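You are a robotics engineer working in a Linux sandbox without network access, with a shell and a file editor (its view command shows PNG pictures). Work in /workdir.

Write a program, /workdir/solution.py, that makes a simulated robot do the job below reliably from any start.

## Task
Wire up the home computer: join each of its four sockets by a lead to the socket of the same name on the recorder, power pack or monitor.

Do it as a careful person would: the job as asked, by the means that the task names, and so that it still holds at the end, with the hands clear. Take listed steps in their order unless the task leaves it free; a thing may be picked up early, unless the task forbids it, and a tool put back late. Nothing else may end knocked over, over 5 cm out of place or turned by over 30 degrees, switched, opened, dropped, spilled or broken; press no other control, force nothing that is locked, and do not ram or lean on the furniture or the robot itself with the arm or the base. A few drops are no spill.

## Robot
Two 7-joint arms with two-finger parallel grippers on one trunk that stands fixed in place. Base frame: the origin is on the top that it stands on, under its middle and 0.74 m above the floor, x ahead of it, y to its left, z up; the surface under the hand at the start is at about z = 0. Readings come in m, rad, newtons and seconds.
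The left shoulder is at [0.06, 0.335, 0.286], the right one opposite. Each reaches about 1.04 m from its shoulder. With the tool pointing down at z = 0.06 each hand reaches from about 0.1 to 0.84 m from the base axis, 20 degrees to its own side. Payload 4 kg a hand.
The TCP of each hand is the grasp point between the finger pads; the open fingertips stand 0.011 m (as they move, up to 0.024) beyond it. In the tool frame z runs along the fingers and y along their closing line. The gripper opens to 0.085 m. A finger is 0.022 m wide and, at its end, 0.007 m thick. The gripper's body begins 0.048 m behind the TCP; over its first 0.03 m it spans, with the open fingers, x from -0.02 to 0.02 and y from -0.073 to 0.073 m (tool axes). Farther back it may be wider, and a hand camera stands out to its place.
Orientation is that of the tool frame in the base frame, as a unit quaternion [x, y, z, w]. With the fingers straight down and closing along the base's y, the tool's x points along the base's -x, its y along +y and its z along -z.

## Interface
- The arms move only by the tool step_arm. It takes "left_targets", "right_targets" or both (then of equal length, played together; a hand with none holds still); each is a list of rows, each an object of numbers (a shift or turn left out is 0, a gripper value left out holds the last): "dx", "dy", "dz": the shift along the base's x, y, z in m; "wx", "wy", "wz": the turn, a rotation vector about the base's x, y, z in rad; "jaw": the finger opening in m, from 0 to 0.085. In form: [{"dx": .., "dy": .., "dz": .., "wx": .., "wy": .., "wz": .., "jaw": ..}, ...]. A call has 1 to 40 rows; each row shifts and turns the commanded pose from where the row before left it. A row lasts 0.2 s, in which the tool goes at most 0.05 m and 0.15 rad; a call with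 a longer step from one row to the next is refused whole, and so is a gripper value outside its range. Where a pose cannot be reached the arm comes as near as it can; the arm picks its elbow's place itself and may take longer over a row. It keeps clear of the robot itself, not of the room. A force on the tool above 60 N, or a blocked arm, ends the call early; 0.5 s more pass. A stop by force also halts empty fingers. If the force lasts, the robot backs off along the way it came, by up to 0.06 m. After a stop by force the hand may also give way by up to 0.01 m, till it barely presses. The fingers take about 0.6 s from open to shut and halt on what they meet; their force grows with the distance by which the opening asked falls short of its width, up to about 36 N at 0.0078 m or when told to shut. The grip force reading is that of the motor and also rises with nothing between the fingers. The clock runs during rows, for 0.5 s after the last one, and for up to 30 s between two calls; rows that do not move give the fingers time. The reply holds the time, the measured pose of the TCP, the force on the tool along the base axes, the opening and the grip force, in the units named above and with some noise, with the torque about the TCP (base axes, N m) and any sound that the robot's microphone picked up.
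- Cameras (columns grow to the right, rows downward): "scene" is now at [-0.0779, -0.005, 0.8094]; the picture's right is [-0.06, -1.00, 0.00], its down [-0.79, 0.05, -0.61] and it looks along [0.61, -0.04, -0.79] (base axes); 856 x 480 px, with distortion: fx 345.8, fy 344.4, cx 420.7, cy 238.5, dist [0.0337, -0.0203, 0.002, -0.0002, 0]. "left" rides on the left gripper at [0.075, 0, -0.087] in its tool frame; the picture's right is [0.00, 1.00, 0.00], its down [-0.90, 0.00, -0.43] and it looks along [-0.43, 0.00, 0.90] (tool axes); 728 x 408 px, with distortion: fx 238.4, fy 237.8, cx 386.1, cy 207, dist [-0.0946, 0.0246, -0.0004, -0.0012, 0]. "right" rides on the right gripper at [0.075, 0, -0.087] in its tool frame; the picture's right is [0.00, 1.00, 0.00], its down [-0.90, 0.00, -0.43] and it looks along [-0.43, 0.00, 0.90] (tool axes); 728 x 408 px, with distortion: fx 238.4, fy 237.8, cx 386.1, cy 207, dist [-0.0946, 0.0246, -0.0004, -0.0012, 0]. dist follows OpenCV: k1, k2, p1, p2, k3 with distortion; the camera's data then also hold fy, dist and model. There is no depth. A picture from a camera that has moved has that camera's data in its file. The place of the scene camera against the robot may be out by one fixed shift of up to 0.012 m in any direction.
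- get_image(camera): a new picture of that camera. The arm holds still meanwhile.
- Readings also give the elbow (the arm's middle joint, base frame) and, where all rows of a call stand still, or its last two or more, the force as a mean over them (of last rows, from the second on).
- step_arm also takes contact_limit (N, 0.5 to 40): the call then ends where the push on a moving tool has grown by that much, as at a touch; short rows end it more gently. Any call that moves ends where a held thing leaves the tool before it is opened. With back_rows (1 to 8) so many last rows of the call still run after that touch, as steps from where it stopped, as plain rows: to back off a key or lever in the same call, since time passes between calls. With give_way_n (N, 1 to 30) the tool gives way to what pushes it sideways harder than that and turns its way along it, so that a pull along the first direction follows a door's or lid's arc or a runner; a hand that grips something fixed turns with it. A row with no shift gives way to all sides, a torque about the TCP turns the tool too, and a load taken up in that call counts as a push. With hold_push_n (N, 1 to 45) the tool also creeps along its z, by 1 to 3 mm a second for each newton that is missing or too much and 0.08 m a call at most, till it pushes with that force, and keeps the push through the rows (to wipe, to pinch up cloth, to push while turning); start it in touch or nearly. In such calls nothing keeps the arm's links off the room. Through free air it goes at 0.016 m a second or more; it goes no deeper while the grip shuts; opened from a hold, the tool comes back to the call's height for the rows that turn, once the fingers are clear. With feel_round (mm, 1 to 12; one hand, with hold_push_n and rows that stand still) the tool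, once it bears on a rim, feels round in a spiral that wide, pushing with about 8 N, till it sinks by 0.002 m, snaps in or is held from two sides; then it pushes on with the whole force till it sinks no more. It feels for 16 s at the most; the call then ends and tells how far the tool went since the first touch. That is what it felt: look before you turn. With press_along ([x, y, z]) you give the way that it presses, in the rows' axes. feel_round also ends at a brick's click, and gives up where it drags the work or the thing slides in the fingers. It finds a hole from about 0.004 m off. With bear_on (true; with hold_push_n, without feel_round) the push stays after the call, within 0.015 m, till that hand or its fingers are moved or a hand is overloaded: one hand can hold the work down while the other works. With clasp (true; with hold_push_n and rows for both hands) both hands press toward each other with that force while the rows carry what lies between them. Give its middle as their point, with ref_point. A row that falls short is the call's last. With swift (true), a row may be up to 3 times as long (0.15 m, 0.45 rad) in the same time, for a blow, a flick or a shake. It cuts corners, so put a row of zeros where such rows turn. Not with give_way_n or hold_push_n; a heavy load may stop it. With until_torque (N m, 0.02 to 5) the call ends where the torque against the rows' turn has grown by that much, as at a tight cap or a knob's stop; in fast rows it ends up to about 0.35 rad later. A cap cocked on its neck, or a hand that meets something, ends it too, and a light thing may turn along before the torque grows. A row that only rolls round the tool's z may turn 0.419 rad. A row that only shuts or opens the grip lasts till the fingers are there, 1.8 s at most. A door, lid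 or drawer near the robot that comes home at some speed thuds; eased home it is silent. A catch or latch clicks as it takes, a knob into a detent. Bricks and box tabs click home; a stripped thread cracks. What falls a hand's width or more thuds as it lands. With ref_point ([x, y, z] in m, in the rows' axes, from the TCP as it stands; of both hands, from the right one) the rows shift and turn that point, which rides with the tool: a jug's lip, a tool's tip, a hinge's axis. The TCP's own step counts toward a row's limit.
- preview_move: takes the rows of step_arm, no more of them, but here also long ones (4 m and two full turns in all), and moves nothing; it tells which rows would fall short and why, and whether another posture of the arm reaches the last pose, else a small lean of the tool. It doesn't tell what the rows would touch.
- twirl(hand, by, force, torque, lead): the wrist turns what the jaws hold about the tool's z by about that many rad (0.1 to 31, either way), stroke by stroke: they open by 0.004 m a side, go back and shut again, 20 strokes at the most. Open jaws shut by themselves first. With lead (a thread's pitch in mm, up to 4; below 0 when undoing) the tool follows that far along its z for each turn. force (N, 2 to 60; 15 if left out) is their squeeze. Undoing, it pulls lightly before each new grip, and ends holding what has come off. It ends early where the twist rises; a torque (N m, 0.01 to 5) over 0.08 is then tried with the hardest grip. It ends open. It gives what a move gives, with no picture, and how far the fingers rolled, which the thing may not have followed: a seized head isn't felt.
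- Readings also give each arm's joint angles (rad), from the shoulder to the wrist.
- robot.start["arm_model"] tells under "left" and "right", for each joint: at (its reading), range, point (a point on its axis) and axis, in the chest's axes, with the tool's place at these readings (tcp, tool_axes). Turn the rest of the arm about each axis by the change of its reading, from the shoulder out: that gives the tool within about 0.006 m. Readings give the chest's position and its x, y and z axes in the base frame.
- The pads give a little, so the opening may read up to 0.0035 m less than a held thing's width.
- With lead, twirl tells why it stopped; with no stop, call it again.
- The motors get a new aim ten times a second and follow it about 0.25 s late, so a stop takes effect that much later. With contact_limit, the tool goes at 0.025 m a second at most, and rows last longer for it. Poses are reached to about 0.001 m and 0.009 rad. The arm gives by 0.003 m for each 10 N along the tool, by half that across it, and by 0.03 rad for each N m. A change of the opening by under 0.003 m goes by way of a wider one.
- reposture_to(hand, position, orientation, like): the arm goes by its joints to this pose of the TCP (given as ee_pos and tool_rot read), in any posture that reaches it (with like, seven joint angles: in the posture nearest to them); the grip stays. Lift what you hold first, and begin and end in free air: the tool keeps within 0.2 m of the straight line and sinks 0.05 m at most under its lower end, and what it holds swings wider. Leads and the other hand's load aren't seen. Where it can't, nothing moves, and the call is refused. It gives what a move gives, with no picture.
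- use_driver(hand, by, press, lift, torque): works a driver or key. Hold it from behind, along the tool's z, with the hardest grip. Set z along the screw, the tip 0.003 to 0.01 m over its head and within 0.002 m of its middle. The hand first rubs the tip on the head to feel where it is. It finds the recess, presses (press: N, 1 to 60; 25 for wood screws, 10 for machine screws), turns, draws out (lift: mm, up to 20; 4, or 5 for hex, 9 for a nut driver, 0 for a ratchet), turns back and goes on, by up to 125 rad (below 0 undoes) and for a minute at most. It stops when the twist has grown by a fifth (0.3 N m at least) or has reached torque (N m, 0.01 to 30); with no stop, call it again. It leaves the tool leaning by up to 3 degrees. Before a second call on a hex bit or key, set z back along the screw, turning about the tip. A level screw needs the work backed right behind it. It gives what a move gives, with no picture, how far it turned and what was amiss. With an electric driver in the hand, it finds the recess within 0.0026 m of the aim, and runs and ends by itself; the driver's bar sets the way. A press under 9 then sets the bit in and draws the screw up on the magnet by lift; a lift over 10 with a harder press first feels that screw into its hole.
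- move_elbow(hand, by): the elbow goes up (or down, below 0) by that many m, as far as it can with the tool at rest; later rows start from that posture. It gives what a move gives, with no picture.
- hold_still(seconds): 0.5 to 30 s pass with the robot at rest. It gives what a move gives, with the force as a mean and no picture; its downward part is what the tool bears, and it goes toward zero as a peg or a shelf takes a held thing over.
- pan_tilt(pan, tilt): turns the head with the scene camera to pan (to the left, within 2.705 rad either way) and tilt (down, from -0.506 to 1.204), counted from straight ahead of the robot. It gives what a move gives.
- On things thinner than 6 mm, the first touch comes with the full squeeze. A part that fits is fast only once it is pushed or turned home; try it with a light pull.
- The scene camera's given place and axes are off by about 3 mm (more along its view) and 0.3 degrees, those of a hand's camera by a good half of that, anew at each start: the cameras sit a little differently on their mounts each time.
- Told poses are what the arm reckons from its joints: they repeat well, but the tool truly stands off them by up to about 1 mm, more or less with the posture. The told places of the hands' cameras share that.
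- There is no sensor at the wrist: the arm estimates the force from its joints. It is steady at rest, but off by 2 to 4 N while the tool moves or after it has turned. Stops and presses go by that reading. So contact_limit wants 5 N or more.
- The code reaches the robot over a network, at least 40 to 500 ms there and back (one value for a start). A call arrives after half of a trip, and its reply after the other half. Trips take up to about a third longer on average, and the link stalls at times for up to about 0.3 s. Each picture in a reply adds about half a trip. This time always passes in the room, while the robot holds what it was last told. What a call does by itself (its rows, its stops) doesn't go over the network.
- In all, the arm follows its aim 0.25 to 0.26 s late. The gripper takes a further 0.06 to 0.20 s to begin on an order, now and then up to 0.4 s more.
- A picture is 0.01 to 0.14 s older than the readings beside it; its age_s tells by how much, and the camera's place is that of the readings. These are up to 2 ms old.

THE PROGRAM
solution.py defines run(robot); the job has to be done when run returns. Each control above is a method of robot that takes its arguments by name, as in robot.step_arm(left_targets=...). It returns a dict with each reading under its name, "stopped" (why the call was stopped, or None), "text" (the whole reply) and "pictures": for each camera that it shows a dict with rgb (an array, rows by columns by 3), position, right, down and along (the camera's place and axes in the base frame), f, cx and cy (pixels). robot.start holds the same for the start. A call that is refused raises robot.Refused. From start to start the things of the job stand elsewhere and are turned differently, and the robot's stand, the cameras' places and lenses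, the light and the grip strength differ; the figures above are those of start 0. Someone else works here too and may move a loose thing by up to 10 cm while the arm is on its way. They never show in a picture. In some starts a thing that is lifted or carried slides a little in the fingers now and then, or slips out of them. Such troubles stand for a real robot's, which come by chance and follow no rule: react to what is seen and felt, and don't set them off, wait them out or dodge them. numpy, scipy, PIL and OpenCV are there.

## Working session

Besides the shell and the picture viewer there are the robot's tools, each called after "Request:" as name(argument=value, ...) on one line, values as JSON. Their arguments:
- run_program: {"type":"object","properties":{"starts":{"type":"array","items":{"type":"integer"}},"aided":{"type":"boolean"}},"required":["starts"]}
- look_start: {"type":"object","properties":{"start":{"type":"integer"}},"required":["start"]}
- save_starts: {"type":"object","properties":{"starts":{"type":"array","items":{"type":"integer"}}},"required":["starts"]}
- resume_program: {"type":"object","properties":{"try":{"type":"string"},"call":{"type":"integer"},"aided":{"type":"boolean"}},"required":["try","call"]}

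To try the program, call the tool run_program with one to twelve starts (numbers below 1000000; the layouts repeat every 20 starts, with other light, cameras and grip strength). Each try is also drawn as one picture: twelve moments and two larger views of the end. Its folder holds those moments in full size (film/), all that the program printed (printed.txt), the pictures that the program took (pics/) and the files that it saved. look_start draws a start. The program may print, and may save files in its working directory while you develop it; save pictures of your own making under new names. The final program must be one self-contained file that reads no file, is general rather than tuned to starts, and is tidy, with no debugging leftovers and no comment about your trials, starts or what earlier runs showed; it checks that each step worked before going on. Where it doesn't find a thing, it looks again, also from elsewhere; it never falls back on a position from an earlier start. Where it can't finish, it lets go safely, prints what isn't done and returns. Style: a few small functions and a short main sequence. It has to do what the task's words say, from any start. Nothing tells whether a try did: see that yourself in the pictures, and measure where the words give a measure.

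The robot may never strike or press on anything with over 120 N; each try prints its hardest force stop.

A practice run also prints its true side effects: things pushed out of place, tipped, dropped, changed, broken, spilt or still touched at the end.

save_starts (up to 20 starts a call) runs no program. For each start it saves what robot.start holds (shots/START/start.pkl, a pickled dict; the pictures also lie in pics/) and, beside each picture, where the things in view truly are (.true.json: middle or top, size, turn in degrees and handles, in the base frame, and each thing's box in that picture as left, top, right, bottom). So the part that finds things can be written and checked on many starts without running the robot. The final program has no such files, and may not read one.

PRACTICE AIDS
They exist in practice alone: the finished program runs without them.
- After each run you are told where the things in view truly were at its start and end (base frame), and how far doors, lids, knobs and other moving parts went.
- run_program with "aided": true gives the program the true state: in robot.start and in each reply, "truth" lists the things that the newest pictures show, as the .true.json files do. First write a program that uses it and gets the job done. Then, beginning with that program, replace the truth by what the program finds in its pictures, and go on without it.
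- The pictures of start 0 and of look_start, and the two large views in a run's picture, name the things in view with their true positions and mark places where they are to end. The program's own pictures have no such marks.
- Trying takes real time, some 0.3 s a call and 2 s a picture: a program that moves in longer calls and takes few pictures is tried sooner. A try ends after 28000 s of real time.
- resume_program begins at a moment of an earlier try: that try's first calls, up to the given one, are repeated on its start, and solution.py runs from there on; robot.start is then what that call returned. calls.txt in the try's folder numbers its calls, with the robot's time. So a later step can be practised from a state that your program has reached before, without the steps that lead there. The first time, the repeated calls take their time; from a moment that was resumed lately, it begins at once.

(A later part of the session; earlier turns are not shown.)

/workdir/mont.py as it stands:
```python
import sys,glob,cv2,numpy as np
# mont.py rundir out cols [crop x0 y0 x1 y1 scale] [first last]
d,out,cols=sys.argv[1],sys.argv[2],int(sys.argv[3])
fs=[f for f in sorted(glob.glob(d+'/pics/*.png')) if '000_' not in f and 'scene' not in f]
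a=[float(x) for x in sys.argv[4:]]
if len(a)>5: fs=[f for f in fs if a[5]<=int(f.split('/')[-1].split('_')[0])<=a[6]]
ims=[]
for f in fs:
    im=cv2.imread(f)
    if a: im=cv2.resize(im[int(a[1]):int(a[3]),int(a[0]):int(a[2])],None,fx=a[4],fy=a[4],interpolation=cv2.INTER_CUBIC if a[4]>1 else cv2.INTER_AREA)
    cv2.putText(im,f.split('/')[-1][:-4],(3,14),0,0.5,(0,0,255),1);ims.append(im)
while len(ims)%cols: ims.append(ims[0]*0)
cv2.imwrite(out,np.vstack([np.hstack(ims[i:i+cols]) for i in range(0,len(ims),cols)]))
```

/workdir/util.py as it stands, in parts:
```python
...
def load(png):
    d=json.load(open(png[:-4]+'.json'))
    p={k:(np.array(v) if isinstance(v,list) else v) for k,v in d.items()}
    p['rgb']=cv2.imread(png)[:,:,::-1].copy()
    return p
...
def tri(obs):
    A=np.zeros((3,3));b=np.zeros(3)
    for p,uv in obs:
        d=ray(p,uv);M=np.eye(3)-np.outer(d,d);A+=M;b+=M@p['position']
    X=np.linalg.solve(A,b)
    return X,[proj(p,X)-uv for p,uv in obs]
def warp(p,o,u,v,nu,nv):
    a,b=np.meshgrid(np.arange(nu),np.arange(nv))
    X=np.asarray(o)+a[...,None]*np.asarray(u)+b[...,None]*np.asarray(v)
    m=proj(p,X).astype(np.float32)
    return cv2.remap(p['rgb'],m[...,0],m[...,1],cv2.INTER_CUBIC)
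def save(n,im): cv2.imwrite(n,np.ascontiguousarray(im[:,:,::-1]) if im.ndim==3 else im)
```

```bash
cd /workdir; cut -c1-200 runs/005_start13/printed.txt | sed 's/M=\[[^]]*\]//'; python3 mont.py runs/005_start13 tmp/a.png 5 306 170 466 340 2
```

```text
go         t=3.0 cmd=[0.5  0.2  0.27] err=[-0.7  0.7 -0.1] rerr=[ 0.0014  0.0042 -0.0028] F=[4.8, 5.4, -2.2]  w=0.0851 g=0.1 stop=None
go         t=6.0 cmd=[0.55 0.2  0.2 ] err=[ 0.   0.1 -0.1] rerr=[-0.002  0.006 -0.002] F=[5.0, 9.6, -3.5]  w=0.0851 g=0.1 stop=None
go         t=8.0 cmd=[0.555  0.2823 0.056 ] err=[-0.5437  0.6076  0.2   ] rerr=[0.0026 0.0037 0.0016] F=[5.21, 8.24, -3.23]  w=0.03 g=0.0 stop=None
go         t=9.9 cmd=[0.555  0.2823 0.025 ] err=[-0.0437  0.4076 -0.5   ] rerr=[0.0026 0.0037 0.0036] F=[5.96, 7.88, -3.28]  w=0.03 g=0.1 stop=None
shut       t=11.0 cmd=[0.555  0.2823 0.025 ] err=[-0.0437  0.4076 -0.5   ] rerr=[0.0026 0.0037 0.0036] F=[6.33, 7.83, -2.78]  w=0.0115 g=22.7 stop=None
go         t=12.8 cmd=[0.555  0.2823 0.056 ] err=[-0.5437  0.5076  0.5   ] rerr=[0.0026 0.0037 0.0016] F=[4.37, 8.7, -3.65]  w=0.0115 g=22.2 stop=None
go         t=15.5 cmd=[0.5169 0.1746 0.051 ] err=[-0.2019 -0.1188  0.5   ] rerr=[-0.      0.002   0.0011] F=[5.0, 9.42, -3.15]  w=0.0115 g=22.6 stop=None
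    [('blue plug', [0.485, 0.041, 0.006], 59.0, 90), ('blue plug', [0.518, 0.175, 0.033], 92.0, 90), ('power pack', [0.356, 0.169, 0.031], 92.0, 0)]
go         t=17.5 cmd=[0.4949 0.1739 0.051 ] err=[-0.3153  0.049   0.8   ] rerr=[-0.      0.002  -0.0009] F=[5.45, 8.4, -3.79]  w=0.0115 g=22.8 stop=None
    [('blue plug', [0.485, 0.041, 0.006], 57.0, 90), ('blue plug', [0.496, 0.174, 0.033], 92.0, 90), ('power pack', [0.356, 0.169, 0.031], 92.0, 0)]
in 0       t=19.0 cmd=[0.4929 0.1738 0.051 ] err=[-0.0165  0.1188  0.6   ] rerr=[-0.      0.002  -0.0009] F=[5.72, 7.78, -1.98]  w=0.0115 g=23.2 stop=None
    [('blue plug', [0.485, 0.041, 0.006], 57.0, 90), ('blue plug', [0.494, 0.174, 0.033], 92.0, 90), ('power pack', [0.356, 0.169, 0.031], 92.0, 0)]
in 1       t=20.5 cmd=[0.4909 0.1737 0.051 ] err=[ 0.0822  0.5886 -0.2   ] rerr=[ 0.002  -0.002  -0.0009] F=[6.45, 9.47, -5.73]  w=0.0115 g=22.4 stop=None
in 2       t=21.8 cmd=[0.4889 0.1736 0.051 ] err=[ 0.681   0.4584 -0.1   ] rerr=[ 0.0021 -0.004  -0.0009] F=[8.75, 9.63, -6.56]  w=0.0115 g=22.4 stop=None
in 3       t=23.2 cmd=[0.4869 0.1736 0.051 ] err=[ 1.4798  0.4282 -0.    ] rerr=[ 0.0021 -0.006   0.0011] F=[9.62, 11.24, -6.2]  w=0.0115 g=22.2 stop=None
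    [('blue plug', [0.485, 0.041, 0.006], 57.0, 90), ('blue plug', [0.49, 0.174, 0.032], 92.0, 89), ('power pack', [0.356, 0.169, 0.031], 92.0, 0)]
in 4       t=24.6 cmd=[0.4849 0.1735 0.051 ] err=[ 2.3786  0.398  -0.    ] rerr=[ 0.0021 -0.008   0.0011] F=[10.2, 10.04, -4.67]  w=0.0115 g=22.4 stop=None
in 5       t=26.0 cmd=[0.4829 0.1734 0.051 ] err=[ 3.6774  0.4678 -0.    ] rerr=[ 0.0022 -0.012   0.0011] F=[10.88, 9.71, -5.5]  w=0.0115 g=23.1 stop=None
in 6       t=27.4 cmd=[0.4809 0.1734 0.051 ] err=[4.6761 0.4376 0.1   ] rerr=[ 0.0003 -0.016   0.0011] F=[12.5, 9.33, -6.05]  w=0.0115 g=23.2 stop=None
    [('blue plug', [0.485, 0.041, 0.006], 57.0, 90), ('blue plug', [0.487, 0.174, 0.033], 92.0, 89), ('power pack', [0.356, 0.168, 0.031], 92.0, 0)]
in 7       t=28.8 cmd=[0.4789 0.1733 0.051 ] err=[ 4.2749 -0.5926  0.1   ] rerr=[ 0.0002 -0.014   0.0011] F=[15.07, 7.66, -7.33]  w=0.0115 g=22.6 stop=None
in 8       t=30.2 cmd=[0.4769 0.1732 0.051 ] err=[ 3.7737 -0.8228  0.2   ] rerr=[ 0.0002 -0.014   0.0011] F=[13.7, 8.91, -8.62]  w=0.0115 g=22.8 stop=None
in 9       t=31.6 cmd=[0.4749 0.1732 0.051 ] err=[ 3.9725 -0.753  -0.    ] rerr=[ 0.0002 -0.012   0.0011] F=[12.94, 10.17, -5.6]  w=0.0115 g=22.8 stop=None
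       ['heard: snap']
    [('blue plug', [0.485, 0.041, 0.006], 56.0, 90), ('blue plug', [0.481, 0.172, 0.033], 92.0, 89), ('power pack', [0.353, 0.168, 0.031], 92.0, 0)]
pull       t=33.0 cmd=[0.4769 0.1732 0.051 ] err=[ 1.9737 -0.8228 -0.1   ] rerr=[ 0.0001 -0.008   0.0011] F=[9.74, 9.27, -4.63]  w=0.0115 g=23.0 stop=None
pull       t=34.4 cmd=[0.4789 0.1733 0.051 ] err=[ 0.0749 -0.8926 -0.2   ] rerr=[ 0.0001 -0.004  -0.0009] F=[6.99, 7.84, -5.15]  w=0.0115 g=23.1 stop=None
pull       t=35.7 cmd=[0.4809 0.1734 0.051 ] err=[-1.8239 -0.8624 -0.3   ] rerr=[-0.      0.002   0.0011] F=[3.8, 6.46, -6.07]  w=0.0115 g=22.7 stop=None
    [('blue plug', [0.485, 0.041, 0.006], 56.0, 90), ('blue plug', [0.481, 0.172, 0.032], 92.0, 90), ('power pack', [0.353, 0.168, 0.031], 92.0, 0)]
go         t=37.0 cmd=[0.4809 0.1734 0.051 ] err=[-0.9239 -0.0624  0.2   ] rerr=[-0.      0.002   0.0011] F=[4.62, 8.58, -4.03]  w=0.0297 g=0.0 stop=None
go         t=38.2 cmd=[0.5009 0.1734 0.101 ] err=[-0.6239  0.1376  0.4   ] rerr=[-0.002   0.002   0.0011] F=[5.5, 8.1, -2.6]  w=0.0297 g=0.0 stop=None
    [('blue plug', [0.485, 0.04, 0.006], 56.0, 90), ('blue plug', [0.481, 0.172, 0.032], 92.0, 90), ('power pack', [0.353, 0.168, 0.031], 92.0, 0)]
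go         t=39.4 cmd=[0.55 0.2  0.2 ] err=[-0.8 -0.1  0.5] rerr=[-0.002 -0.004  0.002] F=[4.0, 8.5, -3.5]  w=0.0297 g=0.1 stop=None
go         t=41.7 cmd=[0.545  0.3662 0.056 ] err=[-0.8123  0.5436  0.    ] rerr=[0.0003 0.004  0.0049] F=[4.74, 8.12, -3.06]  w=0.0297 g=0.0 stop=None
go         t=43.6 cmd=[0.545  0.3662 0.025 ] err=[-0.2123 -0.3564  0.1   ] rerr=[0.0003 0.004  0.0049] F=[4.47, 8.73, -1.23]  w=0.0297 g=0.1 stop=None
shut       t=44.7 cmd=[0.545  0.3662 0.025 ] err=[-0.2123 -0.3564  0.    ] rerr=[ 0.0003  0.004  -0.0031] F=[4.36, 8.5, -1.8]  w=0.012 g=23.1 stop=None
go         t=46.5 cmd=[0.545  0.3662 0.056 ] err=[-0.1123 -0.2564  0.1   ] rerr=[ 0.0003  0.004  -0.0031] F=[5.58, 8.15, -1.99]  w=0.012 g=23.4 stop=None
go         t=48.9 cmd=[0.4668 0.3214 0.051 ] err=[-0.7999 -0.179   0.4   ] rerr=[0.0001 0.002  0.0001] F=[5.25, 8.66, -2.47]  w=0.012 g=22.7 stop=None
    [('yellow plug', [0.485, -0.024, 0.006], 81.0, 90), ('yellow plug', [0.467, 0.321, 0.033], 83.0, 91), ('test monitor', [0.307, 0.341, 0.095], 83.0, 0)]
go         t=51.0 cmd=[0.445  0.3241 0.051 ] err=[ 0.1361 -0.5602  0.7   ] rerr=[0.0001 0.002  0.0001] F=[4.79, 9.5, -2.85]  w=0.012 g=23.1 stop=None
    [('yellow plug', [0.485, -0.024, 0.006], 81.0, 90), ('yellow plug', [0.446, 0.324, 0.033], 83.0, 91), ('test monitor', [0.307, 0.341, 0.095], 83.0, 0)]
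in 0       t=52.5 cmd=[0.443  0.3243 0.051 ] err=[-0.0788 -0.6039  0.4   ] rerr=[0.0001 0.002  0.0001] F=[4.24, 8.33, -3.16]  w=0.012 g=22.7 stop=None
    [('yellow plug', [0.485, -0.024, 0.006], 81.0, 90), ('yellow plug', [0.444, 0.324, 0.033], 83.0, 91), ('test monitor', [0.307, 0.341, 0.095], 83.0, 0)]
in 1       t=53.9 cmd=[0.441  0.3245 0.051 ] err=[-0.1937 -1.1476 -0.3   ] rerr=[-0.002   0.0001  0.0021] F=[3.82, 5.76, -7.1]  w=0.012 g=22.5 stop=None
in 2       t=55.3 cmd=[0.439  0.3248 0.051 ] err=[ 0.9914 -1.1914 -0.3   ] rerr=[-0.0022 -0.0039  0.0021] F=[5.41, 4.21, -6.76]  w=0.012 g=22.6 stop=None
in 3       t=56.6 cmd=[0.437 0.325 0.051] err=[ 1.5765 -1.5351 -0.1   ] rerr=[-0.0024 -0.0059  0.0021] F=[6.2, 5.79, -6.97]  w=0.012 g=22.4 stop=None
    [('yellow plug', [0.485, -0.024, 0.006], 81.0, 90), ('yellow plug', [0.44, 0.324, 0.032], 83.0, 90), ('test monitor', [0.307, 0.341, 0.095], 83.0, 0)]
in 4       t=58.1 cmd=[0.435  0.3253 0.051 ] err=[ 2.3615 -1.4789 -0.    ] rerr=[-0.0024 -0.0059  0.0021] F=[8.93, 5.27, -4.2]  w=0.012 g=23.2 stop=None
in 5       t=59.5 cmd=[0.4331 0.3255 0.051 ] err=[ 3.5466 -1.3226  0.2   ] rerr=[-0.0027 -0.0119  0.0021] F=[11.0, 5.83, -7.43]  w=0.012 g=23.2 stop=None
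in 6       t=60.8 cmd=[0.4311 0.3258 0.051 ] err=[ 4.7317 -2.0663  0.2   ] rerr=[-0.0029 -0.0139  0.0001] F=[12.71, 6.12, -5.82]  w=0.012 g=22.6 stop=None
    [('yellow plug', [0.485, -0.024, 0.006], 81.0, 90), ('yellow plug', [0.437, 0.324, 0.032], 83.0, 90), ('test monitor', [0.306, 0.341, 0.095], 83.0, 0)]
in 7       t=62.3 cmd=[0.4291 0.326  0.051 ] err=[ 6.1168 -2.0101  0.2   ] rerr=[-0.0032 -0.0198  0.0001] F=[13.29, 5.67, -8.14]  w=0.012 g=22.6 stop=None
in 8       t=63.6 cmd=[0.4271 0.3263 0.051 ] err=[ 4.1019 -1.7538  0.1   ] rerr=[-0.0029 -0.0139  0.0001] F=[12.79, 5.3, -6.24]  w=0.012 g=22.6 stop=None
       ['heard: snap']
in 9       t=65.0 cmd=[0.4251 0.3265 0.051 ] err=[ 5.887  -1.9975  0.2   ] rerr=[-0.0031 -0.0178  0.0001] F=[15.1, 5.61, -7.39]  w=0.012 g=23.2 stop=None
    [('yellow plug', [0.485, -0.024, 0.006], 81.0, 90), ('yellow plug', [0.433, 0.325, 0.032], 83.0, 89), ('test monitor', [0.306, 0.341, 0.095], 83.0, 0)]
pull       t=66.5 cmd=[0.4271 0.3263 0.051 ] err=[ 4.0019 -1.7538  0.1   ] rerr=[-0.0007 -0.012   0.0001] F=[13.15, 5.07, -6.79]  w=0.012 g=22.9 stop=None
pull       t=67.8 cmd=[0.4291 0.326  0.051 ] err=[ 2.0168 -1.5101 -0.    ] rerr=[-0.0025 -0.0079  0.0001] F=[10.23, 4.51, -5.23]  w=0.012 g=23.3 stop=None
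pull       t=69.2 cmd=[0.4311 0.3258 0.051 ] err=[ 0.1317 -1.2663 -0.2   ] rerr=[-0.0021 -0.0019  0.0001] F=[7.75, 3.27, -3.39]  w=0.012 g=23.2 stop=None
    [('yellow plug', [0.485, -0.024, 0.006], 81.0, 90), ('yellow plug', [0.432, 0.325, 0.032], 83.0, 90), ('test monitor', [0.306, 0.341, 0.095], 83.0, 0)]
go         t=70.7 cmd=[0.4311 0.3258 0.051 ] err=[-1.0683 -0.2663  0.9   ] rerr=[-0.0021 -0.0019  0.0001] F=[5.59, 7.68, -3.58]  w=0.0305 g=0.0 stop=None
go         t=71.8 cmd=[0.4511 0.3258 0.101 ] err=[-0.5683 -0.7663  0.6   ] rerr=[-0.0022 -0.0039  0.0001] F=[2.8, 9.1, -1.1]  w=0.0305 g=0.1 stop=None
    [('yellow plug', [0.485, -0.024, 0.006], 81.0, 90), ('yellow plug', [0.432, 0.325, 0.032], 83.0, 90), ('test monitor', [0.306, 0.341, 0.095], 83.0, 0)]
go         t=73.5 cmd=[0.55 0.2  0.2 ] err=[-0.8 -1.2  0.9] rerr=[ 0.002 -0.002 -0.006] F=[4.2, 9.2, -3.6]  w=0.0305 g=0.0 stop=None
```

View /workdir/tmp/a.png

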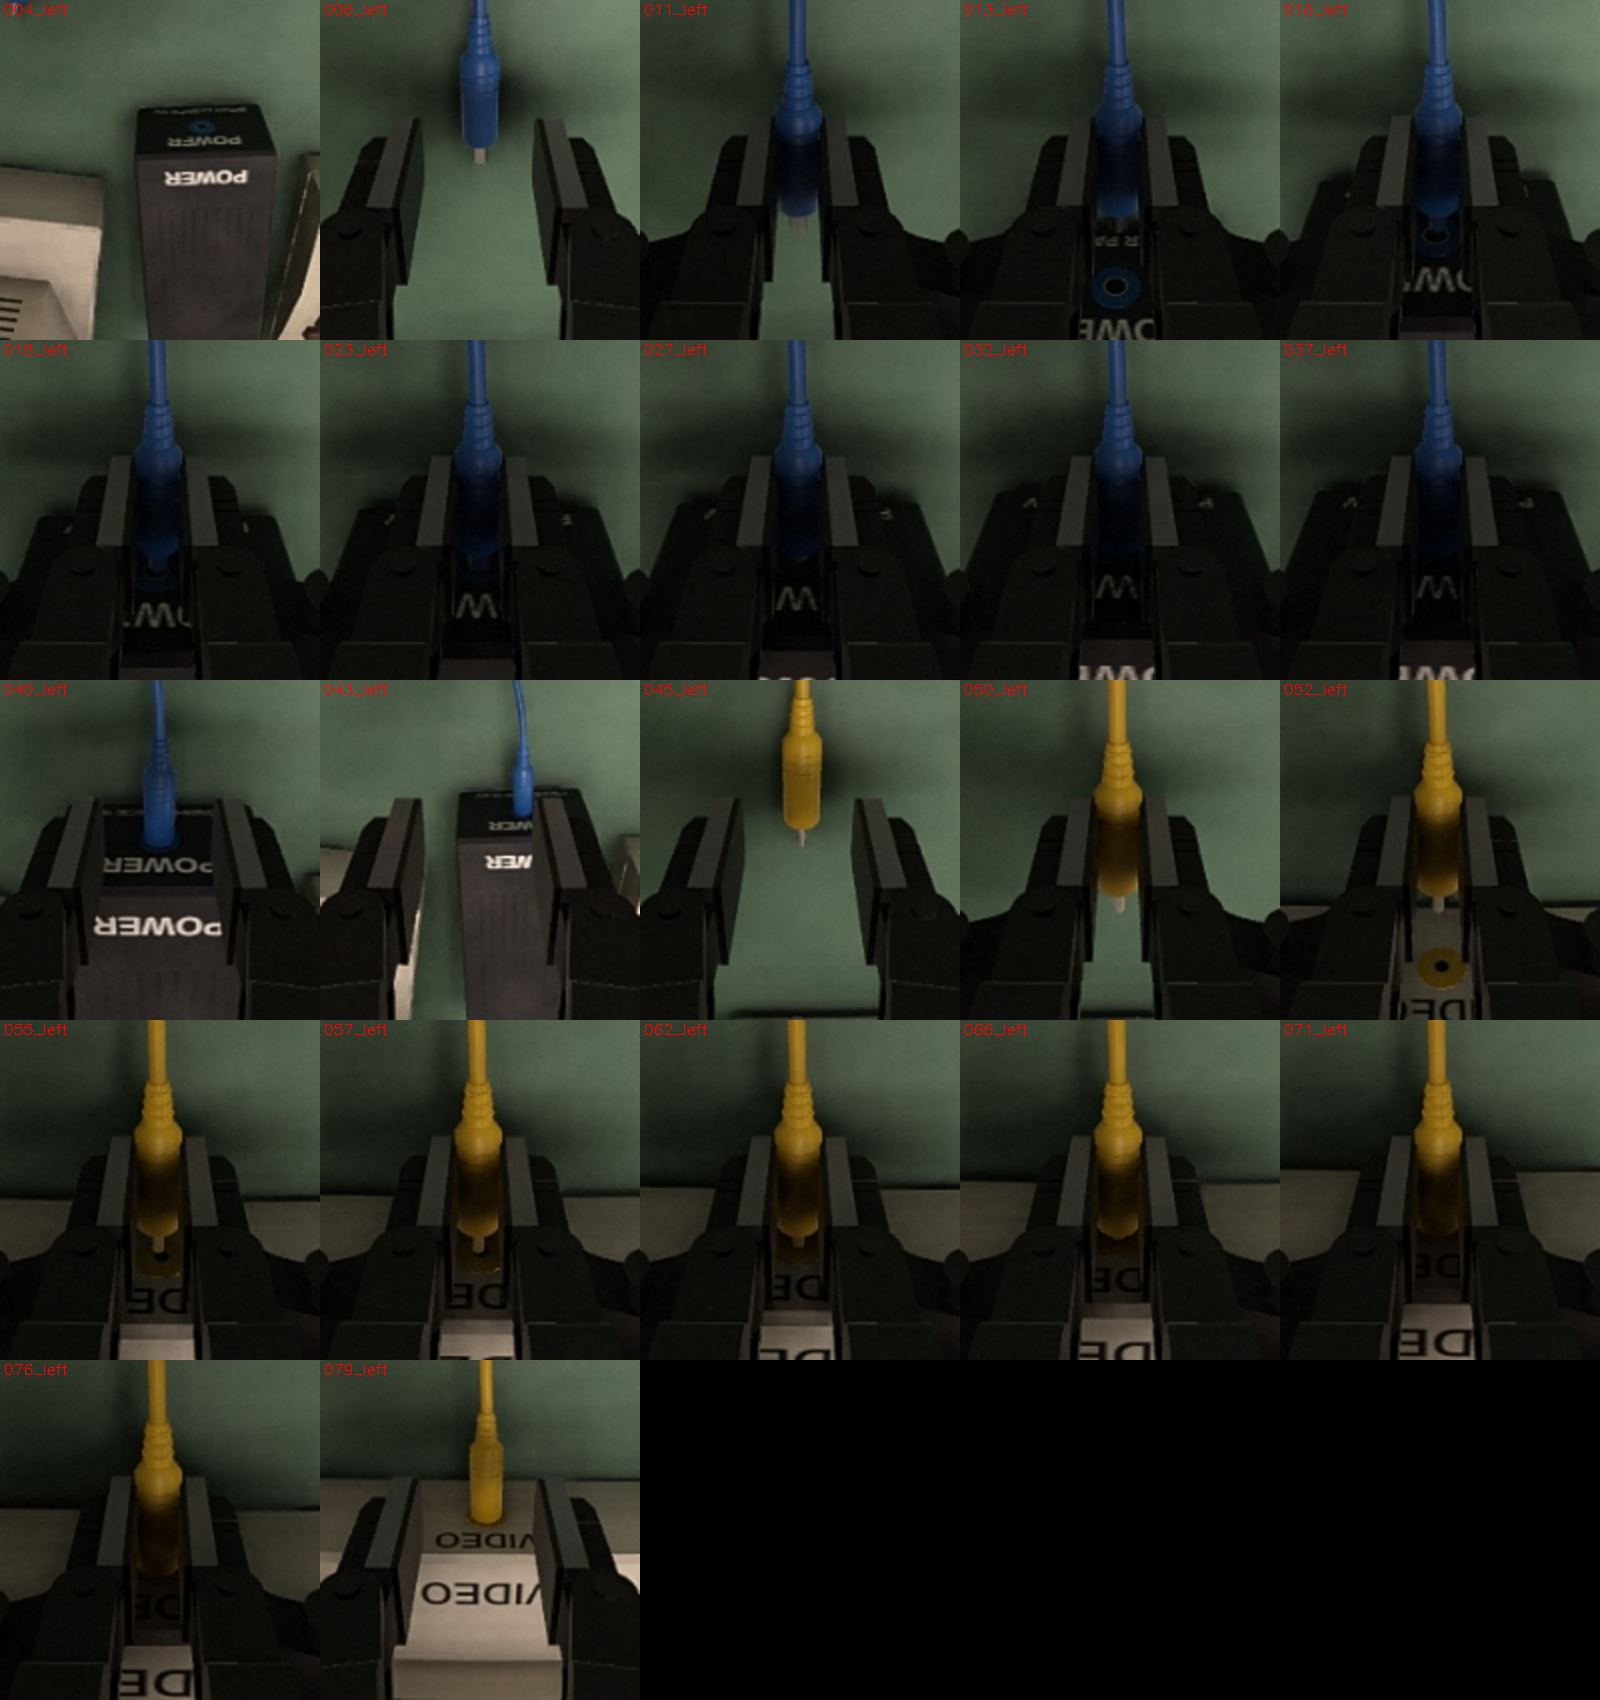

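```bash
cd /workdir; python3 -c "
from util import *
for i in range(20):
    d=pickle.load(open(f'shots/{i}/start.pkl','rb')); print(i,d['left_ee_pos'],d['left_joint angles'][6],d['right_ee_pos'],d['right_joint angles'][6])
P={n:load(f'runs/003_start9/pics/{n}.png') for n in ['008_left','014_left','020_left','027_right','000_right','000_scene','000_left']}
ims=[warp(P[n],[0.1,-0.7,z],[0,0.001,0],[0.001,0,0],1400,700) for n,z in [('000_right',0.11),('000_left',0.0)]]
for im in ims:
    for y in np.arange(-0.6,0.7,0.1): cv2.line(im,(int(round((y+0.7)*1000)),0),(int(round((y+0.7)*1000)),700),(255,0,0),1); cv2.putText(im,f'{y:.1f}',(int((y+0.7)*1000),20),0,0.5,(255,255,0))
    for x in np.arange(0.2,0.8,0.1): cv2.line(im,(0,int(round((x-0.1)*1000))),(1400,int(round((x-0.1)*1000))),(255,0,0),1)
save('tmp/a.png',np.vstack(ims))
print(tri([(P['008_left'],(323,281)),(P['014_left'],(205,277)),(P['020_left'],(120,275))]))
"
```

```text
0 [0.4408, 0.1322, 0.2821] 2.433 [0.414, -0.2005, 0.3348] 2.491
1 [0.4413, 0.1295, 0.3376] 2.501 [0.4903, -0.2332, 0.2887] 2.463
2 [0.422, 0.1819, 0.2718] 2.473 [0.4567, -0.2948, 0.3069] 2.402
3 [0.4483, 0.1021, 0.2817] 2.405 [0.4667, -0.2784, 0.2596] 2.304
4 [0.4429, 0.1237, 0.2564] 2.372 [0.4674, -0.2776, 0.3038] 2.395
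5 [0.3672, 0.0833, 0.3506] 2.384 [0.4498, -0.3057, 0.2824] 2.449
6 [0.4537, 0.0729, 0.3664] 2.48 [0.3839, -0.2537, 0.3554] 2.311
7 [0.45, 0.0943, 0.2826] 2.431 [0.4497, -0.3055, 0.3026] 2.391
8 [0.5385, 0.0717, 0.2851] 2.461 [0.5193, -0.3409, 0.282] 2.553
9 [0.4288, 0.167, 0.2847] 2.498 [0.4749, -0.2633, 0.334] 2.412
10 [0.4371, 0.1439, 0.3225] 2.522 [0.4229, -0.1803, 0.3428] 2.457
11 [0.45, 0.0952, 0.2579] 2.409 [0.5251, -0.2474, 0.2567] 2.473
12 [0.4389, 0.137, 0.3276] 2.438 [0.4984, -0.2177, 0.2572] 2.428
13 [0.4371, 0.1417, 0.2746] 2.494 [0.4641, -0.2836, 0.3369] 2.485
14 [0.4286, 0.1667, 0.2969] 2.51 [0.4965, -0.2204, 0.2722] 2.442
15 [0.3672, 0.0819, 0.3635] 2.4 [0.4871, -0.2413, 0.3081] 2.494
16 [0.4266, 0.1715, 0.2741] 2.457 [0.4648, -0.2806, 0.3502] 2.525
17 [0.445, 0.1164, 0.3282] 2.517 [0.5242, -0.3025, 0.2589] 2.637
18 [0.5358, 0.0906, 0.2714] 2.459 [0.505, -0.4838, 0.2817] -2.487
19 [0.4256, 0.1734, 0.3074] 2.58 [0.4982, -0.2178, 0.2792] 2.436
(array([0.3483, 0.387 , 0.0578]), [array([ 0.0828, -0.6625]), array([-0.1601,  0.241 ]), array([-0.0301,  0.3701])])
```

View /workdir/tmp/a.png

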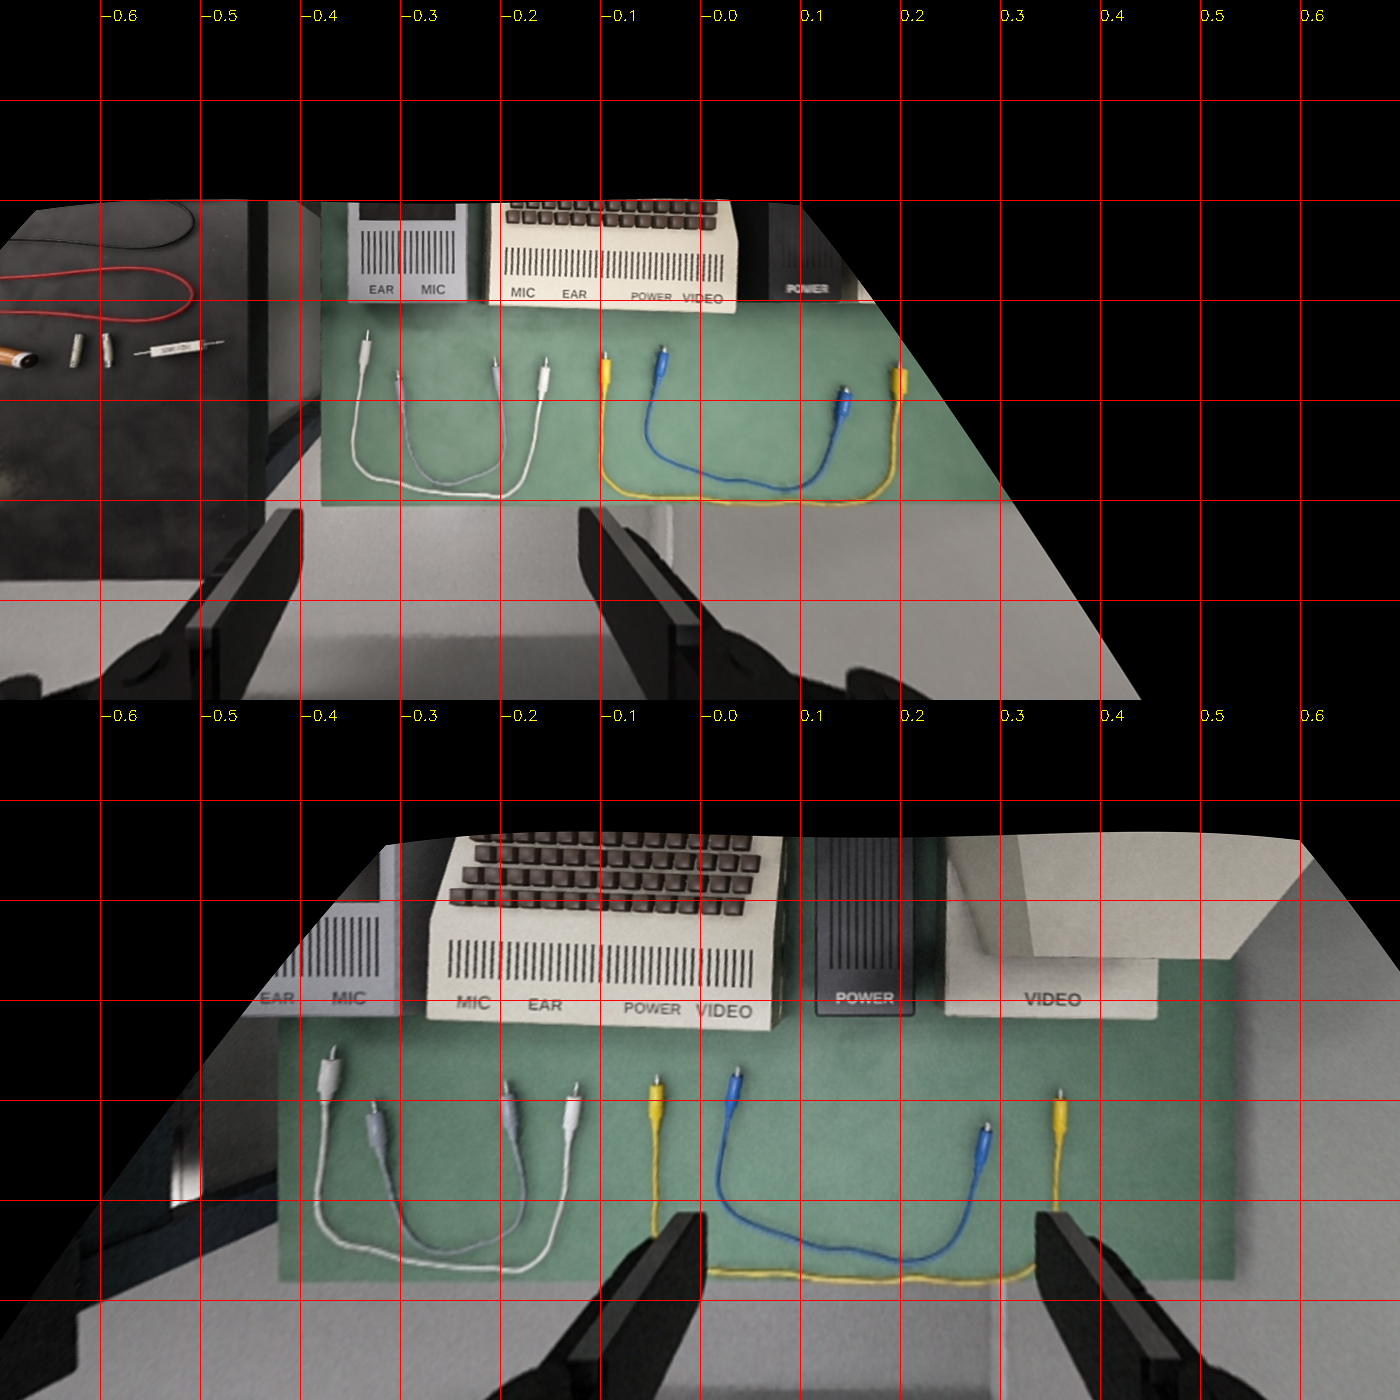

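```bash
cd /workdir; cat > aided.py <<'EOF'
import numpy as np, pickle, json, cv2
from scipy.spatial.transform import Rotation as Rot
np.set_printoptions(precision=4, suppress=True, linewidth=200)
UP = np.array([0, 0, 1.0])
def facing(yaw, lean=0.0):
    return Rot.from_euler('ZYX', [yaw, lean, np.pi])
def axis(yaw):
    return np.array([np.cos(yaw), np.sin(yaw), 0])
LOG = []
class Arm:
    def __init__(s, robot, h):
        s.r, s.h, s.st = robot, h, robot.start
        s.sync()
    def sync(s):
        s.p, s.R = s.pose()
    def pose(s):
        return np.array(s.st[s.h+'_ee_pos']), Rot.from_quat(s.st[s.h+'_tool_rot'])
    def plan(s, p, R, v=0.04, w=0.14):
        p = np.array(p, float); d = p - s.p; r = (R * s.R.inv()).as_rotvec()
        n = int(max(1, np.ceil(np.linalg.norm(d) / v), np.ceil(np.linalg.norm(r) / w)))
        s.p, s.R = p, R
        return [dict(zip(('dx','dy','dz','wx','wy','wz'), map(float, np.r_[d, r] / n))) for _ in range(n)]
    def play(s, rows, tag='', **kw):
        st = s.st = s.r.step_arm(**{s.h+'_targets': rows}, **kw); h = s.h
        extra = [l for l in st['text'].split('\n') if not l.startswith(('left','right','t:','chest','head'))]
        print(f"{h[0]} {tag:7s} t={st['t']} cmd={s.p} err={((s.pose()[0]-s.p)*1000).round(1)} F={st.get(h+'_mean force', st[h+'_contact_force'])} w={st[h+'_grip_width']} {extra}")
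        if st['stopped']: s.sync()
    def go(s, p=None, R=None, jaw=None, v=0.04, wait=0, tag='go', **kw):
        rr = s.plan(s.p if p is None else p, s.R if R is None else R, v)
        if jaw is not None: rr[0]['jaw'] = jaw
        s.play(rr + [{'dx': 0.0}] * wait, tag, **kw)
    def shot(s, tag):
        r = s.r.get_image(camera=s.h)
        LOG.append(dict(tag=tag, hand=s.h, truth=r['truth'], tcp=s.st[s.h+'_ee_pos'], rot=s.st[s.h+'_tool_rot'], width=s.st[s.h+'_grip_width']))
        for t in r['truth']:
            if 'plug' not in t['name'] and 'lead' not in t['name']: DEV[t['name']] = t
        return r['truth']
DEV = {}
SOCK = {'VIDEO': [('test monitor', 0), ('home computer', 0.105)], 'POWER': [('power pack', 0), ('home computer', 0.045)],
        'EAR': [('home computer', -0.045), ('data recorder', -0.03)], 'MIC': [('home computer', -0.105), ('data recorder', 0.03)]}
LEAD = {'VIDEO': ('yellow', 0.010), 'POWER': ('blue', 0.010), 'EAR': ('white', 0.014), 'MIC': ('grey', 0.014)}
def socket(name, i):
    d, off = SOCK[name][i]; d = DEV[d]; yaw = np.radians(d['yaw'] - 90)
    return np.array([*d['centre'][:2], 0.032]) + 0.11 * axis(yaw) + off * axis(yaw + np.pi/2), yaw
def run(robot):
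    try: job(robot)
    finally: pickle.dump(LOG, open('log.pkl', 'wb'))
def job(robot):
    arms = {h: Arm(robot, h) for h in ('left', 'right')}
    for h, a in arms.items():
        m = robot.start['arm_model'][h]; sg = 1 if h == 'left' else -1
        way = -np.sign(m['at'][6] * m['axis'][6][2])
        rows = a.plan([0.48, sg*0.22, 0.29], facing(np.pi + way*np.pi/2)) + a.plan([0.5, sg*0.24, 0.25], facing(0))
        a.play(rows)
    def park(a):
        a.go([0.5, 0.33 if a.h == 'left' else -0.33, 0.28], facing(0), tag='park')
    for h, y in (('left', 0.17), ('right', -0.23)):
        a = arms[h]
        a.go([0.54, y, 0.14], facing(0, 0.6), wait=1); a.shot('sockets')
        a.go([0.57, y, 0.19], facing(0, 0.2), wait=1); a.shot('plugs')
        park(a)
    last = None
    for name, order in (('MIC', (0, 1)), ('EAR', (0, 1)), ('POWER', (1, 0)), ('VIDEO', (1, 0))):
        for i in order:
            a = arms['right' if name in ('MIC', 'EAR') else 'left']
            if name == 'VIDEO' and i == 1 and min(t['centre'][1] for t in LOG[0]['truth'] + LOG[2]['truth'] if t['name'] == 'yellow plug') < -0.1: a = arms['right']
            if last and last is not a: park(last)
            last = a
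            col, pin = LEAD[name]
            s, syaw = socket(name, i); n = axis(syaw)
            print('=====', name, i, s, np.degrees(syaw))
            a.go(s + 0.06*n + [0,0,0.068], facing(syaw, 0.2), jaw=0.085, wait=1); a.shot(f'socket {name} {i}')
            s, syaw = socket(name, i); n = axis(syaw)
            a.go([s[0] + 0.15, s[1], 0.19], facing(0, 0.2), wait=1); T = a.shot('plugs')
            pls = [t for t in T if t['name'] == col + ' plug' and t['centre'][2] < 0.025]
            if not pls: print('NO PLUG'); continue
            pl = (max if i == 0 else min)(pls, key=lambda t: t['centre'][1])
            for k in range(2):
                yaw = np.radians(pl['yaw'] - 90); u = axis(yaw)
                g = np.array(pl['centre']) + (pin + 0.016 - (pin + 0.044)/2) * u; g[2] = 0.006
                if k == 0:
                    a.go(g + [0,0,0.055], facing(yaw), jaw=0.05, wait=1); T = a.shot(f'hover {col}')
                    pl = min([t for t in T if t['name'] == col + ' plug'], key=lambda t: np.linalg.norm(np.array(t['centre']) - pl['centre']))
            print(pl)
            a.go(g + [0,0,0.04], facing(yaw), jaw=0.024, wait=1)
            a.go(g + [0,0,0.019], v=0.008, wait=1)
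            a.go(jaw=0.0, tag='shut'); a.shot(f'gripped {col}')
            z = a.pose()[0][2] + 0.026
            pre = s + n*(pin + 0.016 + 0.022); pre[2] = z
            a.play(a.plan(a.p + [0,0,0.05], a.R, 0.015) + a.plan(pre + [0,0,0.025] + 0.01*n, facing(syaw), 0.02) + a.plan(pre, facing(syaw), 0.012) + [{'dx': 0.0}]*2, 'carry')
            T = a.shot(f'before {col}')
            print([t for t in T if t['name'] == col + ' plug'])
            a.go(pre - n*0.020 - (a.pose()[0] - a.p), v=0.006, wait=1, tag='near')
            p0 = a.p.copy()
            for k in range(10):
                a.go(a.p - 0.003*n, v=0.0015, tag=f'in {k}')
                if 'snap' in a.st['text']: break
            else: print('NO SNAP')
            lag = (a.pose()[0] - a.p) @ n
            a.go(a.p + (lag + 0.002)*n, v=0.002, wait=1, tag='pull')
            a.go(a.p - 0.002*n, tag='ease')
            a.go(jaw=0.03, tag='open')
            a.go(a.p + [0,0,0.035] + 0.005*n, v=0.012)
            a.go(s + 0.06*n + [0,0,0.068], facing(syaw, 0.2), jaw=0.085, wait=1); T = a.shot(f'after {name} {i}')
            s, syaw = socket(name, i)
            print('seat error', [((np.array(t['centre']) - s - axis(syaw)*((pin+0.044)/2 - pin))*1000).round(1) for t in T if t['name'] == col + ' plug'])
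    park(last)
EOF
cp aided.py solution.py
```

```text
(no output)
```

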